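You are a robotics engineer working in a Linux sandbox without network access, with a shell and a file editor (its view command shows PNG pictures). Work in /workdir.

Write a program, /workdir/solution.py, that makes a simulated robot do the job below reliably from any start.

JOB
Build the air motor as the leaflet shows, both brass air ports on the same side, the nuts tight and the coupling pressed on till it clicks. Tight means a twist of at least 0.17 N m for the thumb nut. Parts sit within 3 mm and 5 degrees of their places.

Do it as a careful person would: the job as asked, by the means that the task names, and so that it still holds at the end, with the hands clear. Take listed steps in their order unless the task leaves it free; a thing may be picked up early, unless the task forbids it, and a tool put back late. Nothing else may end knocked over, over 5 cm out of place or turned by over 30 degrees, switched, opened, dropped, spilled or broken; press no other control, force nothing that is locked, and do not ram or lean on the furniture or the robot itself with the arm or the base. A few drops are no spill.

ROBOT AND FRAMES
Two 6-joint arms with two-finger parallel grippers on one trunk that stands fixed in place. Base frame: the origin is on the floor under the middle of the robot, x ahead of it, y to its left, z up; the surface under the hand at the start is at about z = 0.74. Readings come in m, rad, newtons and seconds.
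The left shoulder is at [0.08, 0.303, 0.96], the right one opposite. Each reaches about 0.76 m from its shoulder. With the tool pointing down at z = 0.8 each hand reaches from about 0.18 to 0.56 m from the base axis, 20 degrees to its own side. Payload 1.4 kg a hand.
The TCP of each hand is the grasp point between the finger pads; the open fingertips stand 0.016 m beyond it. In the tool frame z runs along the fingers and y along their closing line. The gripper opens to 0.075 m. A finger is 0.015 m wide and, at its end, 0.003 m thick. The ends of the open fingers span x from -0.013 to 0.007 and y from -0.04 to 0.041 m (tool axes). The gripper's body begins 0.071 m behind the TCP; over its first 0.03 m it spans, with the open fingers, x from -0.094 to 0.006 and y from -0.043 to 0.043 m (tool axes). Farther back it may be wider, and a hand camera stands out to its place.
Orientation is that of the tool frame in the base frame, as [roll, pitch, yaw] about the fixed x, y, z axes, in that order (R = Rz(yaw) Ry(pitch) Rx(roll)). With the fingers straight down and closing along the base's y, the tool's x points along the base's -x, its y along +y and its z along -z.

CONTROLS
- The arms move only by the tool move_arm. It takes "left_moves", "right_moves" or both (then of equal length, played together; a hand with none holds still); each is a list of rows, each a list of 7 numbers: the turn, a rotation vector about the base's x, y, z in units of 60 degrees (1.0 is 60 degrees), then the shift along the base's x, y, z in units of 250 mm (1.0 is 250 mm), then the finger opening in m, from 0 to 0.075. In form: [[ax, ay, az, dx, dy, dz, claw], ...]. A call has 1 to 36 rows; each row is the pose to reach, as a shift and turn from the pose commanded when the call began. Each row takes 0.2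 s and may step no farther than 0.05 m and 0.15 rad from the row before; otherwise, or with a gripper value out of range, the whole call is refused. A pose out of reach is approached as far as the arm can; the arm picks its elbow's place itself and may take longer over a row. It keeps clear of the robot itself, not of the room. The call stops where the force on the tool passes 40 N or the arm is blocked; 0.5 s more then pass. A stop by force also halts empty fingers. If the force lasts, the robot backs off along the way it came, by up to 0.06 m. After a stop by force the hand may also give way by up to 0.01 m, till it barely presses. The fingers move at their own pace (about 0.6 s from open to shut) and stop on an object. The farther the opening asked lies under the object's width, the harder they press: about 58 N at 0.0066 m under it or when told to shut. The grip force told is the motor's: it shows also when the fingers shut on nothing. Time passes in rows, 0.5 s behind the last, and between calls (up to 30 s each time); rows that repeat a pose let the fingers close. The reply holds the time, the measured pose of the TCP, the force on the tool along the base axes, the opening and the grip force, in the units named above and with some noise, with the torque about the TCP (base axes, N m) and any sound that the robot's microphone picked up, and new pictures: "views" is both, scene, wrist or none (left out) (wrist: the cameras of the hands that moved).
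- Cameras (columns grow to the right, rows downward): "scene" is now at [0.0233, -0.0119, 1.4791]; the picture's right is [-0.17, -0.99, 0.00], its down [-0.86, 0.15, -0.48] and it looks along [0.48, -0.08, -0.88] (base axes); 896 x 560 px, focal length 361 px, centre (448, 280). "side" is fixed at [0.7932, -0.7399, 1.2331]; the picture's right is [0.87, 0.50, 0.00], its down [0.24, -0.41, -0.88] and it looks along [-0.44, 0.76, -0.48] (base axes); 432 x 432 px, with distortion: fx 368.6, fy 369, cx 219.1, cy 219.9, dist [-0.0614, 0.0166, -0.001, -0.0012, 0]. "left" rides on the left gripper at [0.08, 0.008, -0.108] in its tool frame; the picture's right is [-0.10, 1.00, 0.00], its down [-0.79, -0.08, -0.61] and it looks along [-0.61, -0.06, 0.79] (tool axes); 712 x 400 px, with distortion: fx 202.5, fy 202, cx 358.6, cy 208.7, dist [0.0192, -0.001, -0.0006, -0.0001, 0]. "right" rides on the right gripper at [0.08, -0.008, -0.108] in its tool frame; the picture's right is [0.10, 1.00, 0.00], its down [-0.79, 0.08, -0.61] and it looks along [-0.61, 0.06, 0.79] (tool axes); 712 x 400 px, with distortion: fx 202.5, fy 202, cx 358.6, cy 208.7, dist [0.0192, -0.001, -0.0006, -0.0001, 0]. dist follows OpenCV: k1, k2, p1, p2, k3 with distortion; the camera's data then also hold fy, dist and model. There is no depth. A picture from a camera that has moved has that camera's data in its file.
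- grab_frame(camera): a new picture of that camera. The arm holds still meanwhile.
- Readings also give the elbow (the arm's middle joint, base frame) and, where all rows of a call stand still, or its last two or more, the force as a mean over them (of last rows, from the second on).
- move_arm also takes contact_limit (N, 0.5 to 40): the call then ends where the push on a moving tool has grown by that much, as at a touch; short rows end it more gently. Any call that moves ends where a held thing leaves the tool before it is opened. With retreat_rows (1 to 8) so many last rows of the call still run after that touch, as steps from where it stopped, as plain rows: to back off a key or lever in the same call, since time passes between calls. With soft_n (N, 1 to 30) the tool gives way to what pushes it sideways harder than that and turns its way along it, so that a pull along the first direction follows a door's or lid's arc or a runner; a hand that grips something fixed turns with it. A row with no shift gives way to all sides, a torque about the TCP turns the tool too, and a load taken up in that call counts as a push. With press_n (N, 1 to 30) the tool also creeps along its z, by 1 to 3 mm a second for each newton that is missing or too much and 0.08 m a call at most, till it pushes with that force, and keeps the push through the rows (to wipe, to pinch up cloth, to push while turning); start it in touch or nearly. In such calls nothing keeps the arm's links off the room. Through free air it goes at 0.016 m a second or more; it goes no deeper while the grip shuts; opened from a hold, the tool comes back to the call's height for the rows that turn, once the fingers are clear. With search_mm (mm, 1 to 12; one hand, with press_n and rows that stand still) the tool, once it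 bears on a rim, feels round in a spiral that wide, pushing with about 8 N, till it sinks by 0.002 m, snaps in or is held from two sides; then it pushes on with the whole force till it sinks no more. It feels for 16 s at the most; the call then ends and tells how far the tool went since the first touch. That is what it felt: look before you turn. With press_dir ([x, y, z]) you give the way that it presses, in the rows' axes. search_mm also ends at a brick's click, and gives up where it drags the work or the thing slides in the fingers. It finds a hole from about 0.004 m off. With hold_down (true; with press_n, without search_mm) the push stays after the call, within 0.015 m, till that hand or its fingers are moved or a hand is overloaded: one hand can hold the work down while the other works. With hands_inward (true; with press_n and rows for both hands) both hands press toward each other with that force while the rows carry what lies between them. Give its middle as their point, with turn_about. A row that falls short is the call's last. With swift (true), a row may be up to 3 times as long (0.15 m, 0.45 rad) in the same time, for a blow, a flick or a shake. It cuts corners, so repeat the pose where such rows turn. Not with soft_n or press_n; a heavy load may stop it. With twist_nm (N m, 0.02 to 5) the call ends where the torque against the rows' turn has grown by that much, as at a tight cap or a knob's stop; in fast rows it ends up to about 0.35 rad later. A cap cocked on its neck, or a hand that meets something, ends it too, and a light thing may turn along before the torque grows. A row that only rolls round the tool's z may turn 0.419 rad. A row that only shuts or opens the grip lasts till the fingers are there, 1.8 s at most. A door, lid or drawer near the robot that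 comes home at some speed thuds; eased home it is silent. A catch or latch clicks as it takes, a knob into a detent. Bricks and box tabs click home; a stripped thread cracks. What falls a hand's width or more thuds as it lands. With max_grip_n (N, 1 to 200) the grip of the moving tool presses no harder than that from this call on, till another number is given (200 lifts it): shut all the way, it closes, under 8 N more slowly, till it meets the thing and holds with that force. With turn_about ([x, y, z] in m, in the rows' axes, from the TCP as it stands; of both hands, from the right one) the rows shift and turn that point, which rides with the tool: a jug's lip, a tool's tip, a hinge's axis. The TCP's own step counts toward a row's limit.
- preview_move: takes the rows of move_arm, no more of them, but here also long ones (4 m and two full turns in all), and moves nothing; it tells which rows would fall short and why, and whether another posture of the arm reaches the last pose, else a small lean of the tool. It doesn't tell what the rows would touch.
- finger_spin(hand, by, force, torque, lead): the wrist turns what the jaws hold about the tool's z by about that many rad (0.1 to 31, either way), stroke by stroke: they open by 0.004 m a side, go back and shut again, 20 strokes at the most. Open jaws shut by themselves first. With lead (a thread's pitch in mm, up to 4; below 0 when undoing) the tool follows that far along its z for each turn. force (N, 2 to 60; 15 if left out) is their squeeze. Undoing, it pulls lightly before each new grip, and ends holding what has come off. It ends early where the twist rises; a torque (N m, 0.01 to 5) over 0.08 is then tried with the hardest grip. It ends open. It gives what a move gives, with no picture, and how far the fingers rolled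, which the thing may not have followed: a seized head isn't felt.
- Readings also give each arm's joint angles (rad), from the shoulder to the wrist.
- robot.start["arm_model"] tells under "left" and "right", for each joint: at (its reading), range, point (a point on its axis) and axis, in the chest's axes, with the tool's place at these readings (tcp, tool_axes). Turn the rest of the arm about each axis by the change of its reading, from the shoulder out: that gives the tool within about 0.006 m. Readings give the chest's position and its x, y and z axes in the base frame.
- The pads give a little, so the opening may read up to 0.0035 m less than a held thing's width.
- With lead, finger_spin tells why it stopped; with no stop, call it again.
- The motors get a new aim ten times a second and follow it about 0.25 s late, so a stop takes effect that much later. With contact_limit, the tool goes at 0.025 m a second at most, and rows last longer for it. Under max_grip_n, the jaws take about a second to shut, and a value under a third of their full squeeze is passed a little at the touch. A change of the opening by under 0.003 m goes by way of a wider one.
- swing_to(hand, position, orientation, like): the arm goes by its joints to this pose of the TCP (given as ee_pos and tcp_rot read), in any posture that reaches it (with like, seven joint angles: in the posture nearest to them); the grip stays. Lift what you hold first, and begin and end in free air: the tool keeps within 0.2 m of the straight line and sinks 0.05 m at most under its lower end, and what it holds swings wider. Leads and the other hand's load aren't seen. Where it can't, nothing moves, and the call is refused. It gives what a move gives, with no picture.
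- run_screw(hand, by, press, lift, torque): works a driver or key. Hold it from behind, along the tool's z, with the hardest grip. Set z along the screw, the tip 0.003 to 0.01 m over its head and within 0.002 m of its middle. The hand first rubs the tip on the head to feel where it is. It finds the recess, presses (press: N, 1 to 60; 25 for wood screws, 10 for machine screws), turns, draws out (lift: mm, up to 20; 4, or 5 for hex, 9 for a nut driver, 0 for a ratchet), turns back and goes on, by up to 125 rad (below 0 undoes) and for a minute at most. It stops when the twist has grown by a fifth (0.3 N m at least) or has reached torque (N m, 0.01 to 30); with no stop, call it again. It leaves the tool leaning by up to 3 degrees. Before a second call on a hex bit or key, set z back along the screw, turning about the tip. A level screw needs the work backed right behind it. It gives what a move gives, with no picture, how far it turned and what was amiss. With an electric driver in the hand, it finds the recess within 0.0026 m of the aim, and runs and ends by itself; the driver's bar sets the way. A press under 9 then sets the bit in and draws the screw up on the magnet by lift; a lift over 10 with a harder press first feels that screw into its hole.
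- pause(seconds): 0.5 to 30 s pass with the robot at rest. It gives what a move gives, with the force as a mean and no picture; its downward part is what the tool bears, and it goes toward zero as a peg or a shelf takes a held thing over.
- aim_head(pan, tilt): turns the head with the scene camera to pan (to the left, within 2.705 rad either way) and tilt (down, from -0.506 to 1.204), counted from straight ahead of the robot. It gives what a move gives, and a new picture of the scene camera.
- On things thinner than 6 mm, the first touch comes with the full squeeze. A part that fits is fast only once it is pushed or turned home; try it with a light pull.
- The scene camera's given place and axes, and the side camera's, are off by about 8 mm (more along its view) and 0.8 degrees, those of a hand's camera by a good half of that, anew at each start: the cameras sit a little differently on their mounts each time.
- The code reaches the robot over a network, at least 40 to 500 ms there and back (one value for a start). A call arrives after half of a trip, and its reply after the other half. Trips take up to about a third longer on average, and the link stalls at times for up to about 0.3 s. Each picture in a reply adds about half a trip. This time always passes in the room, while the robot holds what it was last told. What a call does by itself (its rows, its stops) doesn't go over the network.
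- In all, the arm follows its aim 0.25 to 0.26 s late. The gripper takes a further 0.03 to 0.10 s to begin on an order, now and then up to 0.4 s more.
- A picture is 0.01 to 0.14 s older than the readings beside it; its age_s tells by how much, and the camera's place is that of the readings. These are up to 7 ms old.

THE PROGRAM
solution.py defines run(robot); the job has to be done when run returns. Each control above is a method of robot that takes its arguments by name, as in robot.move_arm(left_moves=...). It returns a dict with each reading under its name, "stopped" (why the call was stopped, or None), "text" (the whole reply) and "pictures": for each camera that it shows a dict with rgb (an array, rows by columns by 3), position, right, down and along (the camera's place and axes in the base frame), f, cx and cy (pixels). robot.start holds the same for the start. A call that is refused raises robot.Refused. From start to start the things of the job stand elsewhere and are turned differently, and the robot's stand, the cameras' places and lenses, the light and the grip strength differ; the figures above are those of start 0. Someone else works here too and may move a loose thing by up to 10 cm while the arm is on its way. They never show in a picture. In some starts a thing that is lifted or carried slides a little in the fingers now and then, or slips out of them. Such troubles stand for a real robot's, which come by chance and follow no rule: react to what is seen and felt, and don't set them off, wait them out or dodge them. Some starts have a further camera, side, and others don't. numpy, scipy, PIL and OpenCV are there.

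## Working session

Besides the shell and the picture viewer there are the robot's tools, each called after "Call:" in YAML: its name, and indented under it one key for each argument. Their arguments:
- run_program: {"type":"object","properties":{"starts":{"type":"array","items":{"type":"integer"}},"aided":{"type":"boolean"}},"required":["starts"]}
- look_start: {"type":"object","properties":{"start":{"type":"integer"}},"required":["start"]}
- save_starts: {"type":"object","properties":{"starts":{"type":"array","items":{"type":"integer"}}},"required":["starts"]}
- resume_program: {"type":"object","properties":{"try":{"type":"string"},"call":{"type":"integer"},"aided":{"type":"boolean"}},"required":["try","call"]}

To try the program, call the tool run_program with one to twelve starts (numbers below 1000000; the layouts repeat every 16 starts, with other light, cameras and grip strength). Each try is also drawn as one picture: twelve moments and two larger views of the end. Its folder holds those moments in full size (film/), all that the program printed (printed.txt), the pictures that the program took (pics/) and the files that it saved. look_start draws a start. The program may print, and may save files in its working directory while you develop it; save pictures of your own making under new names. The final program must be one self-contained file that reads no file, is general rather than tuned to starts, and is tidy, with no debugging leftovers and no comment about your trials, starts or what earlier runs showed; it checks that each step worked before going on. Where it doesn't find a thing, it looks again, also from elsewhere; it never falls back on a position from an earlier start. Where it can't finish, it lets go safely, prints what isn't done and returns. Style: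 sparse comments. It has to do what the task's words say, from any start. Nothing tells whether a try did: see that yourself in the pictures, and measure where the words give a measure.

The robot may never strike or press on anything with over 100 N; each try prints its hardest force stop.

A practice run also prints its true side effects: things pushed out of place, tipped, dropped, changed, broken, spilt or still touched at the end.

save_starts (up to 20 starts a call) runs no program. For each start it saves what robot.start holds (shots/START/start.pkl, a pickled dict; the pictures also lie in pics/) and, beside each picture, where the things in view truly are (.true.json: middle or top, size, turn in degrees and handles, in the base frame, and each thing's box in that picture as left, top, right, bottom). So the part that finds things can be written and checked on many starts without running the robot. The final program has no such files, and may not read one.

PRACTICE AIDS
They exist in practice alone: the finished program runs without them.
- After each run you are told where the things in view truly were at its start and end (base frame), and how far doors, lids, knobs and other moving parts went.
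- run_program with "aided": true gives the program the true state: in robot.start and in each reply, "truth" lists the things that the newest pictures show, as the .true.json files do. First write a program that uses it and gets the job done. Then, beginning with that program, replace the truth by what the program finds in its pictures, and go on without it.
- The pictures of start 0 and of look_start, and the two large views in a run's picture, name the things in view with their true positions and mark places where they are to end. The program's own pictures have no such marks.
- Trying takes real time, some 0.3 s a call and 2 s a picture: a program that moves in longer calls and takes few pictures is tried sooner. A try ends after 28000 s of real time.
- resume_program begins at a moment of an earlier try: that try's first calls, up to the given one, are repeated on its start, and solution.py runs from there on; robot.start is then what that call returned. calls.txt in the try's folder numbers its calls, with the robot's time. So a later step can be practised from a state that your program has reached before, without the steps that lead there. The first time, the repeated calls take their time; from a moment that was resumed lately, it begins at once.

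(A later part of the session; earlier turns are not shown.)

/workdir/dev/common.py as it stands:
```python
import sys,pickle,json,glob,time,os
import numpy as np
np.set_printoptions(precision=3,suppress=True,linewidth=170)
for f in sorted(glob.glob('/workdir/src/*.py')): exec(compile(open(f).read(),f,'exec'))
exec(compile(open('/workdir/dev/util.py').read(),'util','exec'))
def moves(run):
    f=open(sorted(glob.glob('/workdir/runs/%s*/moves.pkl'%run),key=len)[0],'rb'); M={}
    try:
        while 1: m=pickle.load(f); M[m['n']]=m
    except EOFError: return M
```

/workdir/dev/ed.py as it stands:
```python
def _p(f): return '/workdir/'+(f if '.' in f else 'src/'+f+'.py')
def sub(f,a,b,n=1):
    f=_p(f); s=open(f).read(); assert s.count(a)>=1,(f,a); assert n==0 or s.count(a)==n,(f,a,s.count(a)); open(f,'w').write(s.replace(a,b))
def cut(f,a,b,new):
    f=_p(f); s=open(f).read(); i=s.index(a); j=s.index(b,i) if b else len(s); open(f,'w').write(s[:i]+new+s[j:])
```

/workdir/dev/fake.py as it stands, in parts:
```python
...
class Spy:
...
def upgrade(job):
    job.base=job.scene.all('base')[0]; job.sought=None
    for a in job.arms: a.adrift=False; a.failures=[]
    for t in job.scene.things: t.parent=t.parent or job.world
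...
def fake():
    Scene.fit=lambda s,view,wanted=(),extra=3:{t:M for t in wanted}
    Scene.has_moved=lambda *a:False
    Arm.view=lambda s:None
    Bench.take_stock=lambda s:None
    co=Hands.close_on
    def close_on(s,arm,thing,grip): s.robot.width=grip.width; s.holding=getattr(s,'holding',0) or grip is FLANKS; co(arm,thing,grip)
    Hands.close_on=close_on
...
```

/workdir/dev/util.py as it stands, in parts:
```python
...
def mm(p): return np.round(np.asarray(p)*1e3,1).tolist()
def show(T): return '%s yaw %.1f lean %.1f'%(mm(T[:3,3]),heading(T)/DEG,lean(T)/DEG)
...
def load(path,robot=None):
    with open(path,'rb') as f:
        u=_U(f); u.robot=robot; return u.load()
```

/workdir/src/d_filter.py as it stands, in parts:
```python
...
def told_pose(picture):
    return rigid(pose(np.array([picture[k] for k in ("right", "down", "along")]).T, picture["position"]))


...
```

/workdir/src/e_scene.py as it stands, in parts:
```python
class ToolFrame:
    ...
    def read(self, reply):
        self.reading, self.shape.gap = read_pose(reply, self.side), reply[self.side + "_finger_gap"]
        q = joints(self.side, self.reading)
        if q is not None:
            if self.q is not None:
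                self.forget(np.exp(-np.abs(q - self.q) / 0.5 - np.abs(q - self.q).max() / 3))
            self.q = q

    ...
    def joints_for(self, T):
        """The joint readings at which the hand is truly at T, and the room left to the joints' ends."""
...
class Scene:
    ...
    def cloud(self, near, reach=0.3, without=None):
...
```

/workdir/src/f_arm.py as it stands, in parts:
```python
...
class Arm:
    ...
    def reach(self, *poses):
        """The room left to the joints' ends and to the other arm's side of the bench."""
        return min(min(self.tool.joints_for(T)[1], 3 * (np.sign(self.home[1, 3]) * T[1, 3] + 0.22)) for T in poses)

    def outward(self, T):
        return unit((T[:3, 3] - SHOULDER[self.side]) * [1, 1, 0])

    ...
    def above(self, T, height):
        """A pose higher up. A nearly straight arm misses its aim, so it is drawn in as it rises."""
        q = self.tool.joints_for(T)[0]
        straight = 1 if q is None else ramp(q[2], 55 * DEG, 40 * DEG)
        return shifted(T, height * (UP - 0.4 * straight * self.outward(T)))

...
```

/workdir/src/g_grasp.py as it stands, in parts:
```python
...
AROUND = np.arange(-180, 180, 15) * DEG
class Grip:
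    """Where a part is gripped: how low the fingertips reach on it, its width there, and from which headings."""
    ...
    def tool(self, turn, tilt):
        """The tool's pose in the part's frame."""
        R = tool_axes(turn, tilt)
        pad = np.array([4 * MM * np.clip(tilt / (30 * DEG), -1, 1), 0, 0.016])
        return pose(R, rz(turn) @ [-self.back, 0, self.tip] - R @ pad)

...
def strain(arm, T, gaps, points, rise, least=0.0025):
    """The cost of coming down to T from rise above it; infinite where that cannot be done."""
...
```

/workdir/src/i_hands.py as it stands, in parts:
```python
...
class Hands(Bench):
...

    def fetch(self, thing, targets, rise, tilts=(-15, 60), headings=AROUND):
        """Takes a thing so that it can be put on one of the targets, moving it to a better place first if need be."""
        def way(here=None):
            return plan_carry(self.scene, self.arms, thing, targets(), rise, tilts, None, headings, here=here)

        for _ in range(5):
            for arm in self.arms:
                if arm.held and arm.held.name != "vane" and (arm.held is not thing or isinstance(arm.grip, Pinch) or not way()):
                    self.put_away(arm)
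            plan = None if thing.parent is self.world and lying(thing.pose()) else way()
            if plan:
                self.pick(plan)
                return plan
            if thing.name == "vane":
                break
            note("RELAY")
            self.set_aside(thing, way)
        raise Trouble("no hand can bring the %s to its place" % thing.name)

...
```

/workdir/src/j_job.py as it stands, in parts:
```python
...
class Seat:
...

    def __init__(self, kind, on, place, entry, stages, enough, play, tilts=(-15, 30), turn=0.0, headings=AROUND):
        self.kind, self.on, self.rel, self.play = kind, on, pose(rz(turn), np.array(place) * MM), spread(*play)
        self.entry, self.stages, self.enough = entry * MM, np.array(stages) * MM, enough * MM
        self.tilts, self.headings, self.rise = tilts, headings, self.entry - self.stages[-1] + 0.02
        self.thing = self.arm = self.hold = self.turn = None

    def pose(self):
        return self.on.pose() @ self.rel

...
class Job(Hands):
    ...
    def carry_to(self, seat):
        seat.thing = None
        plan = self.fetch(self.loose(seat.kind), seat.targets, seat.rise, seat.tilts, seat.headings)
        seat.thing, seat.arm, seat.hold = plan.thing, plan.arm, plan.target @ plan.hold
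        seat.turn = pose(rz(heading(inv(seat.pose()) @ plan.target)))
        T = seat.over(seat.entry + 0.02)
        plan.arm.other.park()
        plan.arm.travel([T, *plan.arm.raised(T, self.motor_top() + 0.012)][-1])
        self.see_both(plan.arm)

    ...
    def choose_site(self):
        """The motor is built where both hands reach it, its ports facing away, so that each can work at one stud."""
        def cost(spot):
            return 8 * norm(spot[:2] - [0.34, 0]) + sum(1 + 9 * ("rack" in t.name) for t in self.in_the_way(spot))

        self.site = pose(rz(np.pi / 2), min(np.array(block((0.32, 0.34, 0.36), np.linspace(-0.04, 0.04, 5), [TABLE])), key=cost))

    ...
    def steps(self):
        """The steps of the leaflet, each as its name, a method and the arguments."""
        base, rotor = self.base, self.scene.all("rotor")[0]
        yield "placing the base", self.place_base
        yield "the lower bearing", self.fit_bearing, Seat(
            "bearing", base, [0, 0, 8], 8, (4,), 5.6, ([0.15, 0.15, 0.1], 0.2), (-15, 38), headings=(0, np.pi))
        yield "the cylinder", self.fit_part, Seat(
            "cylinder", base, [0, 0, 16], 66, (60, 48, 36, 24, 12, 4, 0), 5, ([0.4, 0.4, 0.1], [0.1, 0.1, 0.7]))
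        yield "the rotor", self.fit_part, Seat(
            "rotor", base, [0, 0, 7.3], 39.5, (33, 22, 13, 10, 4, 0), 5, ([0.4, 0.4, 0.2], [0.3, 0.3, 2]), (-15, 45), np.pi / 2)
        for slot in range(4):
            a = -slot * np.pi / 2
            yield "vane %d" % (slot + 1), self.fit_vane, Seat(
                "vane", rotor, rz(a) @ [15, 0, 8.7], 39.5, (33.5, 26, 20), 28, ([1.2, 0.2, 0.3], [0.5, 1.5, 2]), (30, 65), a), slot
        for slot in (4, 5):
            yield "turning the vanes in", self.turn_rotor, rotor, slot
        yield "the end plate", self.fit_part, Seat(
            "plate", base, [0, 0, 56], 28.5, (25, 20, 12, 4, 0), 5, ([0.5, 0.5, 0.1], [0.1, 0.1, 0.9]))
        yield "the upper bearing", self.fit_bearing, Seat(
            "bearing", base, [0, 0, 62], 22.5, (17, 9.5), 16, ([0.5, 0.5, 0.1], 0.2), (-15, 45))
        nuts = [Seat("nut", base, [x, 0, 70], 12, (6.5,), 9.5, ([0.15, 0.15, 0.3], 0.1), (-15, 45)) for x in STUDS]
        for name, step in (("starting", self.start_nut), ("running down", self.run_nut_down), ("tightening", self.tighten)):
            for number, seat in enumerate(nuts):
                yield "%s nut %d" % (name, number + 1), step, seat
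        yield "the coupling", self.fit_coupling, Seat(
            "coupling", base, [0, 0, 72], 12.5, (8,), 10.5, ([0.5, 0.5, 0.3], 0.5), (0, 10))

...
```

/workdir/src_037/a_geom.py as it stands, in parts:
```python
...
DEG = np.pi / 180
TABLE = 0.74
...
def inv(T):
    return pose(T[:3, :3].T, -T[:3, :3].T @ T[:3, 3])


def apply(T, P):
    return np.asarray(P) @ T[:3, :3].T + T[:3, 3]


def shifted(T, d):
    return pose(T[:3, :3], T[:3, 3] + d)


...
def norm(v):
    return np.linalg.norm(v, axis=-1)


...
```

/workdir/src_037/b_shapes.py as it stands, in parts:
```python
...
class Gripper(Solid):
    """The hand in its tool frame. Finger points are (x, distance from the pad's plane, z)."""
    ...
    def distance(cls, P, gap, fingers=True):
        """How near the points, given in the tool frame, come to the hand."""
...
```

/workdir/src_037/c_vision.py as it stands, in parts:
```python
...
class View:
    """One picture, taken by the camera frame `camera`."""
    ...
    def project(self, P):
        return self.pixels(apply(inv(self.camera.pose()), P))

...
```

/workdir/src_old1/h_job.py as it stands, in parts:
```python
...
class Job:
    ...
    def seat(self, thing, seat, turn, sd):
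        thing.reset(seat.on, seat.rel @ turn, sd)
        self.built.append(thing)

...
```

```bash
cd /workdir; cat > /tmp/e1.py <<'E'
exec(open('/workdir/dev/ed.py').read())
sub('g_grasp','np.clip(tilt / (30 * DEG), -1, 1)','np.clip(tilt / (20 * DEG), -1, 1)')
sub('j_job','tilts=(-15, 30), turn=0.0, headings=AROUND):','tilts=(-15, 30), turn=0.0, headings=AROUND, grips=None):')
sub('j_job','self.tilts, self.headings, self.rise = tilts, headings, self.entry - self.stages[-1] + 0.02','self.tilts, self.headings, self.grips, self.rise = tilts, headings, grips, self.entry - self.stages[-1] + 0.02')
sub('j_job','seat.rise, seat.tilts, seat.headings)','seat.rise, seat.tilts, seat.headings, seat.grips)')
sub('j_job','''8, (4,), 5.6, ([0.15, 0.15, 0.1], 0.2), (-15, 38), headings=(0, np.pi))''','''8, (3.5,), 6.6, ([0.15, 0.15, 0.1], 0.2), (-15, 38), 0, (0, np.pi), [Grip(5.3, 26)])''')
sub('i_hands','tilts=(-15, 60), headings=AROUND):','tilts=(-15, 60), headings=AROUND, grips=None):')
sub('i_hands','rise, tilts, None, headings, here=here)','rise, tilts, grips, headings, here=here)')
E
python3 /tmp/e1.py; sed -n 1,40p runs/038_start54/dev.log | cut -c1-200; ls runs/038_start54/*.pkl | head -20; grep -h "PICK base" runs/03[2-8]*/dev.log | cut -c1-150
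```

```text
   3    5.6   look h 12.6s plat* 0.85/0.86/0 cyli* 0.89/0.73/0 bear* 0.85/0.55/0 base* 0.81/0.71/0 coup* 0.86/0.37/0 nut* 0.69/0.71/0 nut* 0.86/0.65/0 roto* 0.79/0.51/0 vane* 0.84/0.28/0 bear* 0.85/0.
   5   20.0   look l 7.6s cyli* 0.87/0.87/1 bear 0.85/0.45/1 nut 0.90/0.85/2 base 0.87/0.53/2 nut 0.88/0.58/1 vane 0.64/0.40/1  | dcyl [7.4, 8.6, -5.1, 1.6, -2.4, -0.0] Ecy[0.7, 2.9, -0.0] z0-40 y1
   8   30.0   look r 1.2s nut* 0.92/0.88/1  | dnut [-10.4, -7.3, -8.1, -0.6, 0.9, -0.8] Enu[4.1, 0.8, 0.0] z0-26
  10   33.6   look r 4.8s bear 0.88/0.40/1 nut 0.88/0.84/0 base 0.56/0.35/0 vane* 0.70/0.44/2  | dvan [-1.5, 3.3, 0.0, 0.8, 0.2, 4.3] 
  10   33.6   look r 2.4s vane* 0.91/0.70/1 vane* 0.92/0.65/0 vane* 0.96/0.62/0 vane* 0.96/0.63/0  | dvan [-0.2, -0.4, 0.1, 0.6, 0.1, -0.1] Eva[2.7, -0.3, 0.7] z6-45 y1 Eva[2.4, -0.1, 0.6] z6-45 y1
  12   39.2   look r 5.2s plat 0.92/0.96/1 cyli 0.90/0.86/3 nut* 0.88/0.85/0 coup 0.88/0.65/0 nut 0.88/0.71/1 bear 0.76/0.18/0  | dnut [1.0, 2.5, -1.3, 0.0, 0.4, 0.2] Enu[0.8, -0.7, 0.0] z0-26
  15   48.8   look l 3.8s plat 0.80/0.89/1 cyli 0.94/0.89/4 bear 0.91/0.44/1 coup* 0.90/0.61/1 nut 0.88/0.71/0  | dcou [0.4, -0.6, 0.0, -0.1, -0.0, -0.1] Eco[-2.3, 0.3, 0.1] z0-32
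  17   54.2   look l 3.5s cyli 0.93/0.93/1 bear 0.62/0.52/2 bear 0.75/0.50/0 base 0.88/0.49/1 nut 0.90/0.71/1 bear* 0.86/0.36/8  | dbea [-0.6, -1.9, 0.3, 0.1, -0.0, 0.2] 
  17   54.2   look l 1.9s bear* 0.87/0.36/1  | dbea [-0.1, -0.1, 0.2, 0.0, -0.0, 0.1] 
  19   59.3   look l 1.3s cyli 0.95/0.90/1 coup 0.90/0.67/1 bear 0.72/0.49/4 bear 0.85/0.44/1 roto* 0.70/0.21/1 nut 0.85/0.59/0  | drot [1.0, 0.2, 0.7, -0.1, 0.0, 0.9] Ero[-2.8, 3.1, -0.5] z0-77 y1
  21   64.4   look l 0.7s base* 0.84/0.52/1  | dbas [0.5, 1.1, 0.5, 0.0, -0.0, 0.1] Eba[-1.4, 4.2, -0.0] z0-82 y-179
  21   64.4   FLIP base -76.82178610358757
  23   68.2   look l 3.0s cyli 0.87/0.93/1 bear 0.75/0.49/1 bear 0.49/0.46/1 base 0.89/0.50/0 nut 0.87/0.68/1 
  23   68.2   look l 0.5s bear* 0.79/0.50/0  | dbea [0.1, -0.0, -0.4, -0.2, 3.5, 0.0] Ebe[-1.9, 3.6, -0.3] z26-34
  25   72.9   look l 3.5s bear 0.76/0.46/2 bear 0.70/0.51/1 roto 0.83/0.31/0 base 0.88/0.45/0 bear 0.81/0.32/4 
  25   72.9   look l 0.3s bear* 0.78/0.46/0  | dbea [0.2, -0.2, 0.1, -4.1, 0.3, 0.0] Ebe[-1.9, 3.5, -0.1] z26-34
  25   72.9   bearing [523.0, 148.2, 765.9] yaw -0.0 lean 4.1
  27   78.3   look l 2.5s bear 0.77/0.44/0 bear 0.58/0.48/0 cyli 0.93/0.93/1 nut 0.90/0.75/0 base 0.89/0.47/2 
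  27   78.3   look l 0.8s bear* 0.81/0.52/1  | dbea [-0.4, -1.1, -0.3, -1.8, -0.4, -0.0] Ebe[-0.7, 3.5, -1.9] z16-24
  29   83.3   look l 2.3s bear 0.74/0.50/1 base 0.86/0.51/3 roto 0.74/0.57/3 bear 0.91/0.11/2 
  29   83.3   look l 1.6s bear* 0.75/0.49/0  | dbea [-0.2, -0.5, 0.3, -1.7, -1.3, 0.0] Ebe[-2.4, 3.3, 0.3] z16-24
  29   83.3   bearing [522.7, 236.9, 756.3] yaw 0.1 lean 4.6
  29   83.3 CHECKPOINT 29 survey
  29   83.3 STEP placing the base
  29   83.3 RELAY
  29   83.3 TROUBLE Trouble('no hand can take the base') 
  29   83.3 CHECKPOINT 29 trouble
  34   93.7   look h 7.2s plat* 0.84/0.85/0 cyli* 0.89/0.73/0 bear* 0.81/0.58/0 bear* 0.79/0.52/0 base* 0.80/0.70/0 coup* 0.83/0.36/0 nut* 0.67/0.70/0 nut* 0.84/0.65/0 roto* 0.80/0.51/0 vane 0.85/0.28
  34   93.7 RELAY
  34   93.7 TROUBLE Trouble('no hand can take the base') 
  34   93.7 CHECKPOINT 34 trouble
  35   97.3   look h 8.1s plat* 0.84/0.85/0 cyli* 0.89/0.73/0 bear* 0.82/0.58/0 bear* 0.79/0.53/0 base* 0.81/0.71/0 coup* 0.83/0.36/0 nut* 0.72/0.70/0 nut* 0.86/0.64/0 roto* 0.79/0.51/0 vane 0.85/0.28
  35   97.3 RELAY
  35   97.3 TROUBLE Trouble('no hand can take the base') 
  35   97.3 CHECKPOINT 35 trouble
  36  101.2   look h 6.3s plat* 0.84/0.85/0 cyli* 0.89/0.73/0 bear* 0.82/0.58/0 bear* 0.79/0.52/0 base* 0.81/0.70/0 coup* 0.83/0.36/0 nut* 0.73/0.69/0 nut* 0.84/0.63/0 roto* 0.79/0.51/0 vane 0.85/0.28
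  36  101.2 RELAY
  36  101.2 TROUBLE Trouble('no hand can take the base') 
  36  101.2 CHECKPOINT 36 trouble
  36  101.2 FAILED Traceback (most recent call last):
runs/038_start54/ck29.pkl
runs/038_start54/ck34.pkl
runs/038_start54/ck35.pkl
runs/038_start54/ck36.pkl
runs/038_start54/ck37.pkl
runs/038_start54/ck38.pkl
runs/038_start54/ck39.pkl
runs/038_start54/ck40.pkl
runs/038_start54/ck41.pkl
runs/038_start54/ck42.pkl
runs/038_start54/ck43.pkl
runs/038_start54/ck44.pkl
runs/038_start54/ck45.pkl
runs/038_start54/ck46.pkl
runs/038_start54/ck47.pkl
runs/038_start54/ck48.pkl
runs/038_start54/ck49.pkl
runs/038_start54/ck50.pkl
runs/038_start54/ck51.pkl
runs/038_start54/ck52.pkl
  46   92.0 PICK base left 0.55 [479.4, 128.7, 761.0] yaw -173.7 lean 170.1 [340.8, 1.2, 761.0] yaw 57.0 lean 170.0
  26   69.9 PICK base right 1.16 [541.8, 25.8, 760.0] yaw 165.3 lean 141.9 [336.4, -5.6, 760.1] yaw -123.0 lean 142.0
  28   62.5 PICK base right 0.40 [396.3, -229.6, 761.0] yaw 154.2 lean 179.6 [340.0, 0.0, 761.0] yaw -123.0 lean 180.0
  48   89.8 PICK base left 0.56 [486.3, 128.2, 760.9] yaw -173.5 lean 170.0 [340.8, 1.2, 761.0] yaw 57.0 lean 170.0
  31   64.0 PICK base left 0.53 [474.2, 175.3, 761.0] yaw -155.7 lean 179.9 [340.0, -20.0, 761.0] yaw 57.0 lean 180.0
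  27   66.3 PICK base left 0.41 [412.0, 238.9, 760.9] yaw 111.4 lean 179.6 [340.0, 0.0, 761.0] yaw 123.0 lean 180.0
  33   75.1 PICK base left 1.19 [500.4, -2.1, 760.0] yaw 165.5 lean 141.8 [343.6, 5.6, 760.1] yaw 57.0 lean 142.0
  27   66.9 PICK base left 0.59 [418.9, 4.7, 760.9] yaw -151.5 lean 179.7 [340.0, 0.0, 761.0] yaw 57.0 lean 180.0
  28   60.0 PICK base right 0.45 [385.2, -148.5, 760.9] yaw 131.5 lean 179.8 [340.0, 0.0, 761.0] yaw -123.0 lean 180.0
  23   55.6 PICK base left 0.42 [493.8, 74.8, 761.0] yaw 157.6 lean 179.8 [340.0, -20.0, 761.0] yaw 123.0 lean 180.0
  35   79.5 PICK base left 0.40 [492.6, 74.8, 761.0] yaw 157.5 lean 169.8 [339.2, -18.8, 761.0] yaw 123.0 lean 170.0
  51   99.6 PICK base left 0.65 [496.9, 47.3, 761.0] yaw 146.6 lean 169.9 [339.2, -1.2, 761.0] yaw -123.0 lean 170.0
  29   75.0 PICK base right 0.40 [398.9, -231.1, 761.0] yaw 154.1 lean 179.7 [340.0, 0.0, 761.0] yaw -123.0 lean 180.0
  31   77.7 PICK base left 0.53 [472.9, 172.4, 761.0] yaw -156.2 lean 180.0 [340.0, -20.0, 761.0] yaw 57.0 lean 180.0
  33   91.5 PICK base left 1.19 [500.7, -2.9, 760.0] yaw 165.6 lean 141.8 [343.6, 5.6, 760.1] yaw 57.0 lean 142.0
  26   71.8 PICK base right 0.40 [399.2, -232.2, 761.0] yaw 154.1 lean 179.7 [340.0, 0.0, 761.0] yaw -123.0 lean 180.0
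  61  183.3 PICK base left 1.31 [559.1, 145.2, 760.1] yaw -169.3 lean 141.9 [343.6, -34.4, 760.1] yaw 57.0 lean 142.0
  63  152.1 PICK base left 0.56 [485.6, 132.9, 761.0] yaw -173.1 lean 169.9 [340.8, 1.2, 761.0] yaw 57.0 lean 170.0
  29   87.2 PICK base right 1.23 [540.5, 15.8, 760.0] yaw -128.1 lean 142.1 [343.6, -5.6, 760.1] yaw -57.0 lean 142.0
  58  153.4 PICK base right 1.11 [526.5, 17.2, 760.0] yaw 174.8 lean 141.9 [336.4, -5.6, 760.1] yaw -123.0 lean 142.0
  29   76.9 PICK base left 3.83 [683.1, 291.5, 760.0] yaw -156.1 lean 141.8 [363.6, -34.4, 760.1] yaw 57.0 lean 142.0
  26   74.0 PICK base left 0.53 [420.9, 248.0, 761.0] yaw 89.3 lean 179.8 [320.0, -20.0, 761.0] yaw 123.0 lean 180.0
  28   80.0 PICK base right 2.02 [577.9, -285.9, 760.9] yaw 146.8 lean 169.9 [339.2, 1.2, 761.0] yaw 123.0 lean 170.0
  25   70.4 PICK base left 0.59 [416.7, 5.7, 761.0] yaw -151.4 lean 179.8 [340.0, 0.0, 761.0] yaw 57.0 lean 180.0
  28   84.6 PICK base right 0.45 [386.8, -146.1, 761.0] yaw 131.8 lean 180.0 [340.0, 0.0, 761.0] yaw -123.0 lean 180.0
  29   84.3 PICK base right 1.16 [496.9, 5.4, 760.9] yaw 102.3 lean 179.9 [340.0, 0.0, 761.0] yaw -123.0 lean 180.0
  29   78.4 PICK base left 0.65 [516.9, 90.3, 760.9] yaw -153.9 lean 170.1 [340.8, 1.2, 761.0] yaw 57.0 lean 170.0
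  23   59.8 PICK base left 0.40 [491.0, 77.3, 760.9] yaw 157.9 lean 170.0 [339.2, -18.8, 761.0] yaw 123.0 lean 170.0
  29   89.0 PICK base left 1.34 [559.6, 146.1, 760.0] yaw -169.4 lean 141.8 [343.6, -34.4, 760.1] yaw 57.0 lean 142.0
  50  121.3 PICK base left 0.56 [482.9, 126.8, 761.0] yaw -173.2 lean 170.0 [340.8, 1.2, 761.0] yaw 57.0 lean 170.0
  73  175.8 PICK base right 0.38 [343.0, -1.0, 761.0] yaw -149.1 lean 179.9 [340.0, 0.0, 761.0] yaw -123.0 lean 180.0
  31   84.8 PICK base left 0.53 [474.8, 168.1, 761.0] yaw -156.1 lean 179.6 [340.0, -20.0, 761.0] yaw 57.0 lean 180.0
  25   72.8 PICK base right 1.24 [544.0, 16.3, 760.0] yaw -128.7 lean 141.8 [343.6, -5.6, 760.1] yaw -57.0 lean 142.0
  25   78.6 PICK base left 0.41 [406.9, 247.1, 761.0] yaw 111.7 lean 179.8 [340.0, 0.0, 761.0] yaw 123.0 lean 180.0
  31   92.8 PICK base left 1.19 [502.3, -4.6, 760.0] yaw 165.8 lean 141.8 [343.6, 5.6, 760.1] yaw 57.0 lean 142.0
  26   74.4 PICK base left 0.49 [424.0, 250.0, 761.0] yaw 89.7 lean 179.7 [320.0, 0.0, 761.0] yaw 123.0 lean 180.0
  28   77.1 PICK base right 2.13 [582.0, -274.4, 760.9] yaw 147.7 lean 170.1 [339.2, 1.2, 761.0] yaw 123.0 lean 170.0
  25   79.2 PICK base left 0.59 [421.1, 8.8, 761.0] yaw -151.6 lean 179.6 [340.0, 0.0, 761.0] yaw 57.0 lean 180.0
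  30   89.2 PICK base right 0.45 [387.7, -146.7, 761.0] yaw 131.9 lean 179.9 [340.0, 0.0, 761.0] yaw -123.0 lean 180.0
  51  140.4 PICK base left 0.73 [501.0, 53.0, 761.0] yaw 146.2 lean 170.0 [339.2, -1.2, 761.0] yaw -123.0 lean 170.0
```

```bash
cd /workdir; sed -n 1,178p src/a_geom.py | sed -n 70,178p; cat dev/util.py | head -40
```

```text
    return np.r_[D[:3, 3], rotvec(D[:3, :3])]


def blend(A, B, t):
    return nudge(A, t * twist(A, B))


def adjoint(T):
    A = np.zeros((6, 6))
    A[:3, :3] = A[3:, 3:] = T[:3, :3]
    A[:3, 3:] = np.cross(T[:3, 3], T[:3, :3].T).T
    return A


def norm(v):
    return np.linalg.norm(v, axis=-1)


def unit(v):
    return v / np.maximum(norm(v), 1e-12)[..., None]


def wrap(a, period=2 * np.pi):
    return (a + period / 2) % period - period / 2


def heading(T):
    return np.arctan2(T[1, 0], T[0, 0])


def lean(T):
    return np.arccos(np.clip(T[2, 2], -1, 1))


def ramp(x, lo, hi):
    return np.clip((x - lo) / (hi - lo), 0, 1)


def spread(mm, deg):
    """Standard deviations of a pose; each argument is one number or three."""
    return np.r_[np.broadcast_to(mm, 3) * MM, np.broadcast_to(deg, 3) * DEG]


# ---------------------------------------------------------------- arm kinematics

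SHOULDER = {"left": np.array([0.06, 0.3, 0.96]), "right": np.array([0.06, -0.3, 0.96])}
UPPER, FORE, WRIST, HAND = 0.264, np.array([0.245, 0, 0.06]), 0.074, np.array([0.044, 0, 0.1663])
CRANK = np.arctan2(FORE[2], FORE[0])
Q_MIN = np.array([-2.5, -1.536, CRANK + 0.12, -1.536, -1.536, -2.059])
Q_MAX = np.array([2.5, 2.059, 3.054, 1.536, 1.536, 2.059])


def chain(side, q):
    """Tool pose, and a point on and the direction of each joint axis."""
    A = rz(q[0])
    shoulder = SHOULDER[side] + 0.02 * A[:, 0]
    elbow = shoulder + A @ ry(q[1]) @ [0, 0, UPPER]
    wrist = elbow + A @ ry(q[1] + q[2] - np.pi / 2) @ FORE
    B = A @ ry(q[1] + q[2] + q[3] - np.pi)
    centre = wrist - WRIST * B[:, 2]
    R = B @ rx(q[4]) @ rz(q[5]) @ DOWN
    points = np.array([SHOULDER[side], shoulder, elbow, wrist, centre, centre])
    axes = np.array([UP, A[:, 1], A[:, 1], A[:, 1], B[:, 0], -R[:, 2]])
    return pose(R, centre + R @ HAND), points, axes


def forward(side, q):
    return chain(side, q)[0]


def jacobian(side, q):
    T, points, axes = chain(side, q)
    return np.hstack([np.cross(axes, T[:3, 3] - points) @ T[:3, :3], axes @ T[:3, :3]]).T


def joints(side, T):
    """Joint angles for a tool pose, or None if it is too far away."""
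    W = T[:3, 3] - T[:3, :3] @ HAND - SHOULDER[side]
    turn = np.arctan2(W[1], W[0])
    M = rz(-turn) @ T[:3, :3] @ DOWN
    pitch = np.arctan2(M[0, 2], M[2, 2])
    r, z = np.hypot(W[0], W[1]) - 0.02 + WRIST * np.sin(pitch), W[2] + WRIST * np.cos(pitch)
    fore = np.hypot(FORE[0], FORE[2])
    c = (r * r + z * z - UPPER ** 2 - fore ** 2) / (2 * UPPER * fore)
    if abs(c) > 1:
        return None
    bend = np.arccos(c)
    lift = np.arctan2(r, z) - np.arctan2(fore * np.sin(bend), UPPER + fore * c)
    return np.array([turn, lift, bend + CRANK, pitch + np.pi - lift - bend - CRANK,
                     -np.arcsin(np.clip(M[1, 2], -1, 1)), np.arctan2(M[1, 0], M[1, 1])])


def slack(q):
    """How far the nearest joint is from its end; negative if out of reach."""
    return -1.0 if q is None else min((q - Q_MIN).min(), (Q_MAX - q).min())


def trunk_room(side, T):
    """How far the hand is from the space that the robot keeps free round its trunk and shoulder."""
    P = apply(T, [[-0.035, 0, -0.031], [0.061, 0, -0.111], [0.084, 0, -0.123]])
    trunk = norm(np.maximum(P[:, ::2] - [[0.145, 0.825], [0.145, 0.825], [0.166, 0.865]], 0))
    return (np.minimum(trunk, norm(P - SHOULDER[side]) - [0.058, 0.046, 0.072]) - [0.09, 0.061, 0.016]).min()


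def tool_axes(yaw, tilt=0.0):
    """Fingers down, then leaning by tilt toward the heading yaw; they close across that heading."""
    return rz(yaw) @ ry(-tilt) @ DOWN


def draw(v,outs,s=2,box=None):
    im=cv2.resize(v.rgb[...,::-1],None,fx=s,fy=s,interpolation=cv2.INTER_CUBIC)
    for o,rel in outs:
        for p,w in zip(v.pixels(apply(rel,o.P)),o.weight): cv2.circle(im,tuple(np.round(((p+0.5)*s-0.5)*16).astype(int).tolist()),8*(s>3)+4,(0,0,255) if w>=1 else (0,255,255),-1,cv2.LINE_AA,4)
    return im if box is None else im[box[1]*s:box[3]*s,box[0]*s:box[2]*s]
def truth(r):
    T={}
    for t in r['truth']: T.setdefault(t['name'].split()[-1],[]).append(t)
    return T
def f6(d): return np.round(np.asarray(d)*[1e3,1e3,1e3,57.3,57.3,57.3],1).tolist()
def mm(p): return np.round(np.asarray(p)*1e3,1).tolist()
def show(T): return '%s yaw %.1f lean %.1f'%(mm(T[:3,3]),heading(T)/DEG,lean(T)/DEG)
class Fx:
    def __init__(s,T,shape=None,name=''): s.T=T; s.shape=shape; s.name=name
    def pose(s): return s.T
import pickle,io,time,json,os
class _P(pickle.Pickler):
    def persistent_id(s,o):
        if isinstance(o,Shape): return 'shape:'+[k for k,v in SHAPES.items() if v is o][0]
        if type(o).__name__=='Spy': return 'robot:'
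        if isinstance(o,type) and globals().get(o.__name__) is o and o.__module__==Scene.__module__: return 'class:'+o.__name__
        if isinstance(o,View): o.maps={}; o.__dict__.pop('oriented',None); o.__dict__.pop('tone',None)
class _U(pickle.Unpickler):
    robot=None
    def persistent_load(s,p):
        k,n=p.split(':'); return SHAPES[n] if k=='shape' else globals()[n] if k=='class' else s.robot
def save(o,path):
    with open(path,'wb') as f: _P(f).dump(o)
def load(path,robot=None):
    with open(path,'rb') as f:
        u=_U(f); u.robot=robot; return u.load()
```

```bash
cd /workdir; cat > /tmp/t54.py <<'E'
exec(open('/workdir/dev/fake.py').read().split("if __name__")[0])
for p in ('runs/038_start54/ck29.pkl','runs/037_start38/ck29.pkl'):
    job=load(p,Spy()); upgrade(job); job.choose_site(); b=job.base; print(show(b.pose()))
    for t in job.scene.things: print('   ',t.name,show(t.pose()))
    pts=job.scene.cloud(b.pose()[:3,3],0.3,b)
    arm=job.left
    for tip in (5,8,11):
      for turn in (-33,33,147,213):
        for tilt in (20,30,38,42,45,50,55,60):
            g=Grip(tip,54,(-33,33)); H=g.tool(turn*DEG,tilt*DEG); T=b.pose()@H
            r=arm.reach(T)
            if r<-0.3: continue
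            skin=b.shape.skin; own=skin[skin[:,2]>g.tip+0.03]
            floor=min(apply(T,p)[:,2].min() for p in Gripper.BODY)-TABLE-0.002
            P=apply(inv(T),pts)
            print(tip,turn,tilt,'reach %.3f up %.3f out %.3f'%(r,arm.reach(arm.above(T,0.025)),arm.reach(shifted(T,0.004*arm.outward(T)))),'floor %.1f'%(floor*1e3),'free %.1f'%(1e3*min(Gripper.distance(P-h*T[2,:3],g.wide) for h in (0,.012,.03))),'own %.1f'%(1e3*Gripper.distance(apply(inv(H),own),g.wide,False)),'strain %.2f'%strain(arm,T,[g.wide],pts,0.025), np.round(arm.tool.joints_for(T)[0]/DEG))
E
python3 /tmp/t54.py; grep -A14 "PICK base" runs/037_start38/dev.log | cut -c1-200 | head -24
```

```text
[689.4, 297.3, 740.0] yaw -122.6 lean 0.2
    cylinder [451.7, 46.1, 740.0] yaw -159.5 lean 0.3
    plate [266.7, -16.4, 740.0] yaw 77.8 lean 0.0
    nut [592.0, -333.2, 740.0] yaw -0.0 lean 0.0
    nut [335.8, -184.1, 740.0] yaw -0.0 lean 0.0
    coupling [336.7, 42.7, 740.1] yaw 0.0 lean 0.0
    bearing [522.7, 237.2, 756.0] yaw 0.0 lean 0.0
    bearing [523.5, 148.6, 766.0] yaw 0.0 lean 0.0
    bearing rack [522.9, 203.9, 740.1] yaw 0.8 lean 0.1
    vane rack [523.1, -208.1, 740.0] yaw 0.8 lean 0.1
    base [689.4, 297.3, 740.0] yaw -122.6 lean 0.2
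    rotor [430.9, 226.4, 739.9] yaw 0.9 lean 0.2
    vane [523.7, -268.3, 746.2] yaw 0.6 lean 0.4
    vane [523.4, -228.3, 746.1] yaw 0.7 lean 0.0
    vane [522.8, -188.0, 746.0] yaw 0.8 lean 0.0
    vane [522.3, -147.9, 745.9] yaw 0.9 lean 0.5
5 147 38 reach 0.341 up 0.466 out 0.269 floor 40.4 free 0.4 own 3.1 strain inf [-3. 75. 40. 29. 14. 24.]
5 147 42 reach 0.541 up 0.557 out 0.492 floor 30.7 free 0.4 own 4.9 strain inf [-4. 70. 52. 19. 16. 23.]
5 147 45 reach 0.655 up 0.649 out 0.613 floor 23.4 free -0.9 own 6.6 strain inf [-4. 68. 58. 12. 18. 22.]
5 147 50 reach 0.807 up 0.808 out 0.772 floor 11.0 free -5.3 own 9.8 strain inf [-5. 66. 67.  1. 20. 21.]
5 147 55 reach 0.926 up 0.934 out 0.895 floor -2.8 free -9.9 own 13.5 strain inf [ -5.  64.  74. -10.  22.  20.]
5 147 60 reach 0.943 up 1.007 out 0.930 floor -17.6 free -12.2 own 17.8 strain inf [ -6.  64.  79. -20.  24.  18.]
8 147 38 reach 0.339 up 0.464 out 0.267 floor 43.4 free 0.4 own 5.4 strain inf [-3. 75. 40. 30. 14. 24.]
8 147 42 reach 0.541 up 0.555 out 0.492 floor 33.7 free 0.4 own 7.1 strain inf [-4. 70. 52. 19. 16. 23.]
8 147 45 reach 0.655 up 0.648 out 0.613 floor 26.4 free 0.4 own 8.7 strain inf [-4. 68. 58. 12. 18. 22.]
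8 147 50 reach 0.807 up 0.807 out 0.773 floor 14.0 free -5.3 own 11.7 strain inf [-5. 65. 67.  1. 20. 21.]
8 147 55 reach 0.928 up 0.934 out 0.897 floor 0.2 free -12.6 own 15.2 strain inf [ -5.  64.  74. -10.  22.  20.]
8 147 60 reach 0.951 up 1.015 out 0.938 floor -14.6 free -11.2 own 19.3 strain inf [ -6.  63.  79. -20.  24.  18.]
11 147 38 reach 0.337 up 0.461 out 0.265 floor 46.4 free 1.0 own 7.8 strain inf [-3. 74. 40. 30. 14. 24.]
11 147 42 reach 0.540 up 0.552 out 0.491 floor 36.7 free 0.4 own 9.4 strain inf [-4. 70. 52. 19. 16. 23.]
11 147 45 reach 0.655 up 0.646 out 0.613 floor 29.4 free 0.4 own 10.8 strain inf [-4. 67. 58. 12. 18. 22.]
11 147 50 reach 0.808 up 0.806 out 0.773 floor 17.0 free -4.2 own 13.6 strain inf [-5. 65. 67.  1. 20. 21.]
11 147 55 reach 0.929 up 0.934 out 0.898 floor 3.2 free -10.4 own 17.0 strain inf [-5. 63. 74. -9. 22. 20.]
11 147 60 reach 0.959 up 1.022 out 0.946 floor -11.6 free -11.8 own 20.8 strain inf [ -6.  63.  79. -19.  24.  18.]
[689.3, 294.3, 740.0] yaw -122.9 lean 0.3
    cylinder [450.1, 44.4, 740.0] yaw -160.0 lean 0.2
    plate [264.4, -17.0, 740.0] yaw 77.4 lean 0.0
    nut [587.9, -336.2, 740.0] yaw -0.0 lean 0.0
    nut [332.5, -185.4, 740.0] yaw -0.0 lean 0.0
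    coupling [335.0, 41.7, 740.0] yaw 0.0 lean 0.0
    bearing [522.3, 235.3, 756.0] yaw 0.0 lean 0.0
    bearing [522.7, 146.6, 766.0] yaw 0.1 lean 0.0
    bearing rack [522.4, 201.9, 740.0] yaw 0.4 lean 0.1
    vane rack [519.9, -210.9, 740.0] yaw 0.4 lean 0.0
    base [689.3, 294.3, 740.0] yaw -122.9 lean 0.3
    rotor [430.7, 225.0, 739.9] yaw 0.7 lean 0.3
    vane [520.2, -271.0, 746.0] yaw -0.0 lean 0.3
    vane [520.1, -230.6, 746.0] yaw 0.7 lean 0.2
    vane [519.8, -190.6, 746.0] yaw 0.8 lean 0.4
    vane [519.3, -150.6, 746.0] yaw 0.7 lean 0.7
5 147 38 reach 0.331 up 0.460 out 0.257 floor 40.2 free 4.1 own 3.1 strain 2.28 [-3. 75. 40. 30. 15. 24.]
5 147 42 reach 0.536 up 0.553 out 0.486 floor 30.5 free 4.0 own 4.9 strain 1.37 [-4. 71. 51. 19. 16. 23.]
5 147 45 reach 0.651 up 0.645 out 0.609 floor 23.1 free 3.5 own 6.6 strain 1.60 [-4. 68. 58. 12. 18. 22.]
5 147 50 reach 0.804 up 0.805 out 0.769 floor 10.8 free -5.4 own 9.8 strain inf [-5. 66. 67.  1. 20. 21.]
5 147 55 reach 0.925 up 0.932 out 0.894 floor -3.0 free -9.7 own 13.5 strain inf [ -5.  64.  74. -10.  22.  20.]
5 147 60 reach 0.945 up 1.009 out 0.932 floor -17.8 free -12.1 own 17.8 strain inf [ -6.  64.  79. -20.  24.  18.]
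8 147 38 reach 0.330 up 0.457 out 0.256 floor 43.2 free 4.7 own 5.4 strain 2.04 [-3. 75. 40. 30. 15. 24.]
8 147 42 reach 0.535 up 0.551 out 0.486 floor 33.5 free 4.7 own 7.1 strain 1.09 [-4. 70. 51. 19. 16. 23.]
8 147 45 reach 0.651 up 0.643 out 0.609 floor 26.1 free 3.5 own 8.7 strain 1.60 [-4. 68. 58. 12. 18. 22.]
8 147 50 reach 0.805 up 0.804 out 0.770 floor 13.8 free -5.4 own 11.7 strain inf [-5. 65. 67.  1. 20. 21.]
8 147 55 reach 0.926 up 0.932 out 0.895 floor -0.0 free -12.5 own 15.2 strain inf [-5. 64. 74. -9. 22. 20.]
8 147 60 reach 0.953 up 1.016 out 0.940 floor -14.8 free -11.4 own 19.3 strain inf [ -6.  63.  79. -20.  24.  18.]
11 147 38 reach 0.328 up 0.453 out 0.253 floor 46.2 free 4.7 own 7.8 strain 2.05 [-3. 75. 39. 30. 15. 24.]
11 147 42 reach 0.535 up 0.549 out 0.485 floor 36.5 free 4.7 own 9.4 strain 1.09 [-4. 70. 51. 20. 16. 23.]
11 147 45 reach 0.651 up 0.641 out 0.609 floor 29.1 free 4.6 own 10.8 strain 1.07 [-4. 67. 58. 13. 18. 22.]
11 147 50 reach 0.806 up 0.804 out 0.771 floor 16.8 free -4.3 own 13.6 strain inf [-5. 65. 67.  2. 20. 21.]
11 147 55 reach 0.928 up 0.932 out 0.897 floor 3.0 free -10.5 own 17.0 strain inf [-5. 63. 74. -9. 22. 20.]
11 147 60 reach 0.960 up 1.023 out 0.947 floor -11.8 free -12.0 own 20.8 strain inf [ -6.  63.  79. -19.  24.  18.]
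  29   76.9 PICK base left 3.83 [683.1, 291.5, 760.0] yaw -156.1 lean 141.8 [363.6, -34.4, 760.1] yaw 57.0 lean 142.0
  31   81.8   look l 1.1s base* 0.81/0.51/1  | dbas [-0.4, -0.5, -0.7, 0.0, -0.1, 0.1] Eba[-3.2, 3.0, -0.0] z0-82 y0
  34   85.7   look l 0.7s base* 0.77/0.18/1  | dbas [-0.2, -0.4, 0.6, 0.1, 0.1, -0.0] Eba[-3.4, 2.9, -0.0] z0-82 y0
  38   90.0   look l 0.8s base* 0.77/0.16/2  | dbas [-0.2, -0.2, 0.5, 0.1, 0.0, -0.0] Eba[-3.6, 2.8, -0.0] z0-82 y0
  38   90.0   at grip [-0.3, 1.1, -1.3]
  41   93.3   look l 1.2s base* 0.79/0.19/3  | dbas [-0.5, -0.7, -0.2, -0.0, 0.0, 0.0] Eba[-3.7, 2.8, -0.0] z0-82 y0
  45   97.4   look l 0.3s base* 0.75/0.19/3  | dbas [0.6, 0.5, 0.3, 0.0, 0.0, -0.1] Eba[-3.8, 2.8, -0.0] z0-82 y0
  45   97.4   at grip [-1.4, -0.1, -1.8]
  48  100.8   look l 0.9s base* 0.78/0.18/1  | dbas [0.1, -0.1, -0.3, -0.0, -0.0, -0.0] Eba[-3.8, 2.8, -0.0] z0-82 y0
  52  104.8   look l 0.3s base* 0.76/0.20/4  | dbas [0.6, 0.9, 0.8, 0.1, 0.0, -0.1] Eba[-3.8, 2.8, -0.0] z0-82 y-0
  52  104.8   at grip [0.1, -0.3, 1.9]
  53  107.0   closed base 0.054
  55  108.7   look l 0.4s base* 0.85/0.17/1  | dbas [0.3, -0.2, -0.2, 0.0, -0.0, -0.1] Eba[-3.5, 2.6, 2.2] z18-103 t2 y0
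  57  117.3   look l 1.0s plat 0.75/0.84/1 coup 0.76/0.70/3 base* 0.76/0.22/1 nut 0.83/0.54/7  | dbas [0.2, -0.1, 0.0, 0.0, -0.1, -0.1] Eba[-1.9, 1.2, 0.7] z28-111 y0
  60  120.7   look l 1.7s plat 0.82/0.72/1 coup 0.76/0.72/1 base* 0.78/0.16/0 vane 0.90/0.60/1  | dbas [0.1, -0.1, 0.1, -0.0, -0.0, -0.1] Eba[-1.5, 1.4, 0.3] z10-92 y0
```

```bash
cd /workdir; cat > /tmp/t54b.py <<'E'
exec(open('/workdir/dev/fake.py').read().split("if __name__")[0])
for p in ('runs/038_start54/ck29.pkl','runs/037_start38/ck29.pkl'):
    job=load(p,Spy()); upgrade(job); b=job.base
    W=job.scene.walls; F=W[W[:,2]<TABLE+0.001]
    print(mm(F[norm(F[:,:2]-b.pose()[:2,3])<0.12][:,:2]))
    g=Grip(5,54,(-33,33)); T=b.pose()@g.tool(147*DEG,42*DEG)
    pts=job.scene.cloud(b.pose()[:3,3],0.3,b); P=apply(inv(T),pts)
    d=[Gripper.distance(P[i:i+1],g.wide) for i in range(len(P))]
    for i in np.argsort(d)[:3]: print(mm(pts[i]),mm(P[i]),d[i])
E
python3 /tmp/t54b.py; ls runs/038_start54 | head -30; grep -n "def cloud" -A12 src/e_scene.py
```

```text
[[620.0, 200.0], [624.0, 208.0], [636.0, 216.0], [648.0, 216.0], [660.0, 220.0], [672.0, 220.0], [684.0, 224.0], [696.0, 224.0], [708.0, 228.0], [720.0, 232.0], [732.0, 232.0], [744.0, 236.0], [756.0, 236.0], [768.0, 240.0], [780.0, 240.0], [792.0, 244.0]]
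[672.0, 216.2, 800.0] [3.7, -66.6, -57.9] 0.0019678468940252923
[660.0, 216.2, 800.0] [11.8, -61.7, -65.2] 0.003313933908255913
[668.0, 216.3, 820.0] [-7.0, -64.9, -75.2] 0.005150882568484991
[[624.0, 200.0], [636.0, 208.0], [648.0, 212.0], [660.0, 212.0], [672.0, 212.0], [684.0, 216.0], [696.0, 220.0], [708.0, 220.0], [720.0, 224.0], [732.0, 224.0], [744.0, 228.0], [756.0, 228.0], [768.0, 232.0], [780.0, 232.0], [792.0, 236.0]]
[672.0, 210.5, 800.0] [3.9, -69.2, -58.6] 0.003997374065456119
[660.0, 206.5, 800.0] [13.2, -68.0, -67.0] 0.0047222547848026555
[667.9, 206.0, 820.0] [-5.5, -71.6, -77.1] 0.007146811716063007
calls.txt
ck29.pkl
ck34.pkl
ck35.pkl
ck36.pkl
ck37.pkl
ck38.pkl
ck39.pkl
ck40.pkl
ck41.pkl
ck42.pkl
ck43.pkl
ck44.pkl
ck45.pkl
ck46.pkl
ck47.pkl
ck48.pkl
ck49.pkl
ck50.pkl
ck51.pkl
ck52.pkl
ck53.pkl
ck54.pkl
ck55.pkl
ck56.pkl
ck57.pkl
dev.log
film
film.png
moves.pkl
130:    def cloud(self, near, reach=0.3, without=None):
131-        clouds = [self.walls]
132-        for thing in self.things:
133-            T = thing.pose()
134-            if not thing.rides_on(without) and norm(T[:3, 3] - near) < reach + thing.shape.span:
135-                clouds.append(apply(T, thing.shape.skin))
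136-        P = np.vstack(clouds)
137-        return P[norm(P - near) < reach]
138-
139-    def doubt(self, camera, body, P=None):
140-        A = self.filter.between(camera, body)[1]
141-        return A @ (self.filter.P if P is None else P) @ A.T
142-
```

```bash
cd /workdir; ls runs/038_start54/pics | head; ls shots | head -30; cat dev/mont.py | head -20
```

```text
000_left.json
000_left.png
000_right.json
000_right.png
000_scene.json
000_scene.png
000_side.json
000_side.png
003_scene.json
003_scene.png
0
1
10
11
12
13
14
15
2
3
4
5
6
7
8
9
import sys,cv2,numpy as np,glob
# mont.py run n1 n2 ... [box=x0,y0,x1,y1 in original px] [s=scale] [raw=1] [c=cols]
run=sorted(glob.glob('/workdir/runs/%s*'%sys.argv[1]))[0]; o=dict(a.split('=') for a in sys.argv[2:] if '=' in a); ns=[int(a) for a in sys.argv[2:] if '=' not in a]
box=[int(v) for v in o.get('box','276,120,436,260').split(',')]; s=float(o.get('s',3)); c=int(o.get('c',3)); ims=[]
for n in ns:
    if 'raw' in o:
        p=sorted(glob.glob(run+'/raw%04d.png'%n))[0]; im=cv2.imread(p); k=1
    else: im=cv2.imread(run+'/o%04d.jpg'%n); k=2
    im=cv2.resize(im[box[1]*k:box[3]*k,box[0]*k:box[2]*k],None,fx=s/k,fy=s/k,interpolation=cv2.INTER_CUBIC if s>=k else cv2.INTER_AREA)
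    if 'g' in o: im=(255*(im/255.)**float(o['g'])).astype(np.uint8)
    cv2.putText(im,str(n),(4,14),0,0.5,(255,255,255)); ims.append(im)
while len(ims)%c: ims.append(ims[0]*0)
cv2.imwrite('/workdir/w/a.png',np.vstack([np.hstack(ims[i:i+c]) for i in range(0,len(ims),c)]))
```

```bash
cd /workdir; cat > /tmp/t54c.py <<'E'
exec(open('/workdir/dev/fake.py').read().split("if __name__")[0])
job=load('runs/038_start54/ck29.pkl',Spy())
im=cv2.imread('runs/038_start54/pics/003_scene.png'); d=json.load(open('runs/038_start54/pics/003_scene.json')); d['rgb']=im[...,::-1].copy()
job.neck.rel=told_pose(d); v=View(d,job.head); s=4
big=cv2.resize(im,None,fx=s,fy=s,interpolation=cv2.INTER_CUBIC)
W=job.scene.walls
for p,w in zip(v.project(W),W):
    if w[2]<TABLE+0.001: cv2.circle(big,tuple(np.round((p+.5)*s).astype(int).tolist()),2,(0,0,255),-1)
cv2.imwrite('w/a.png',big[40*s:260*s,260*s:560*s])
E
python3 /tmp/t54c.py
```

```text
(no output)
```

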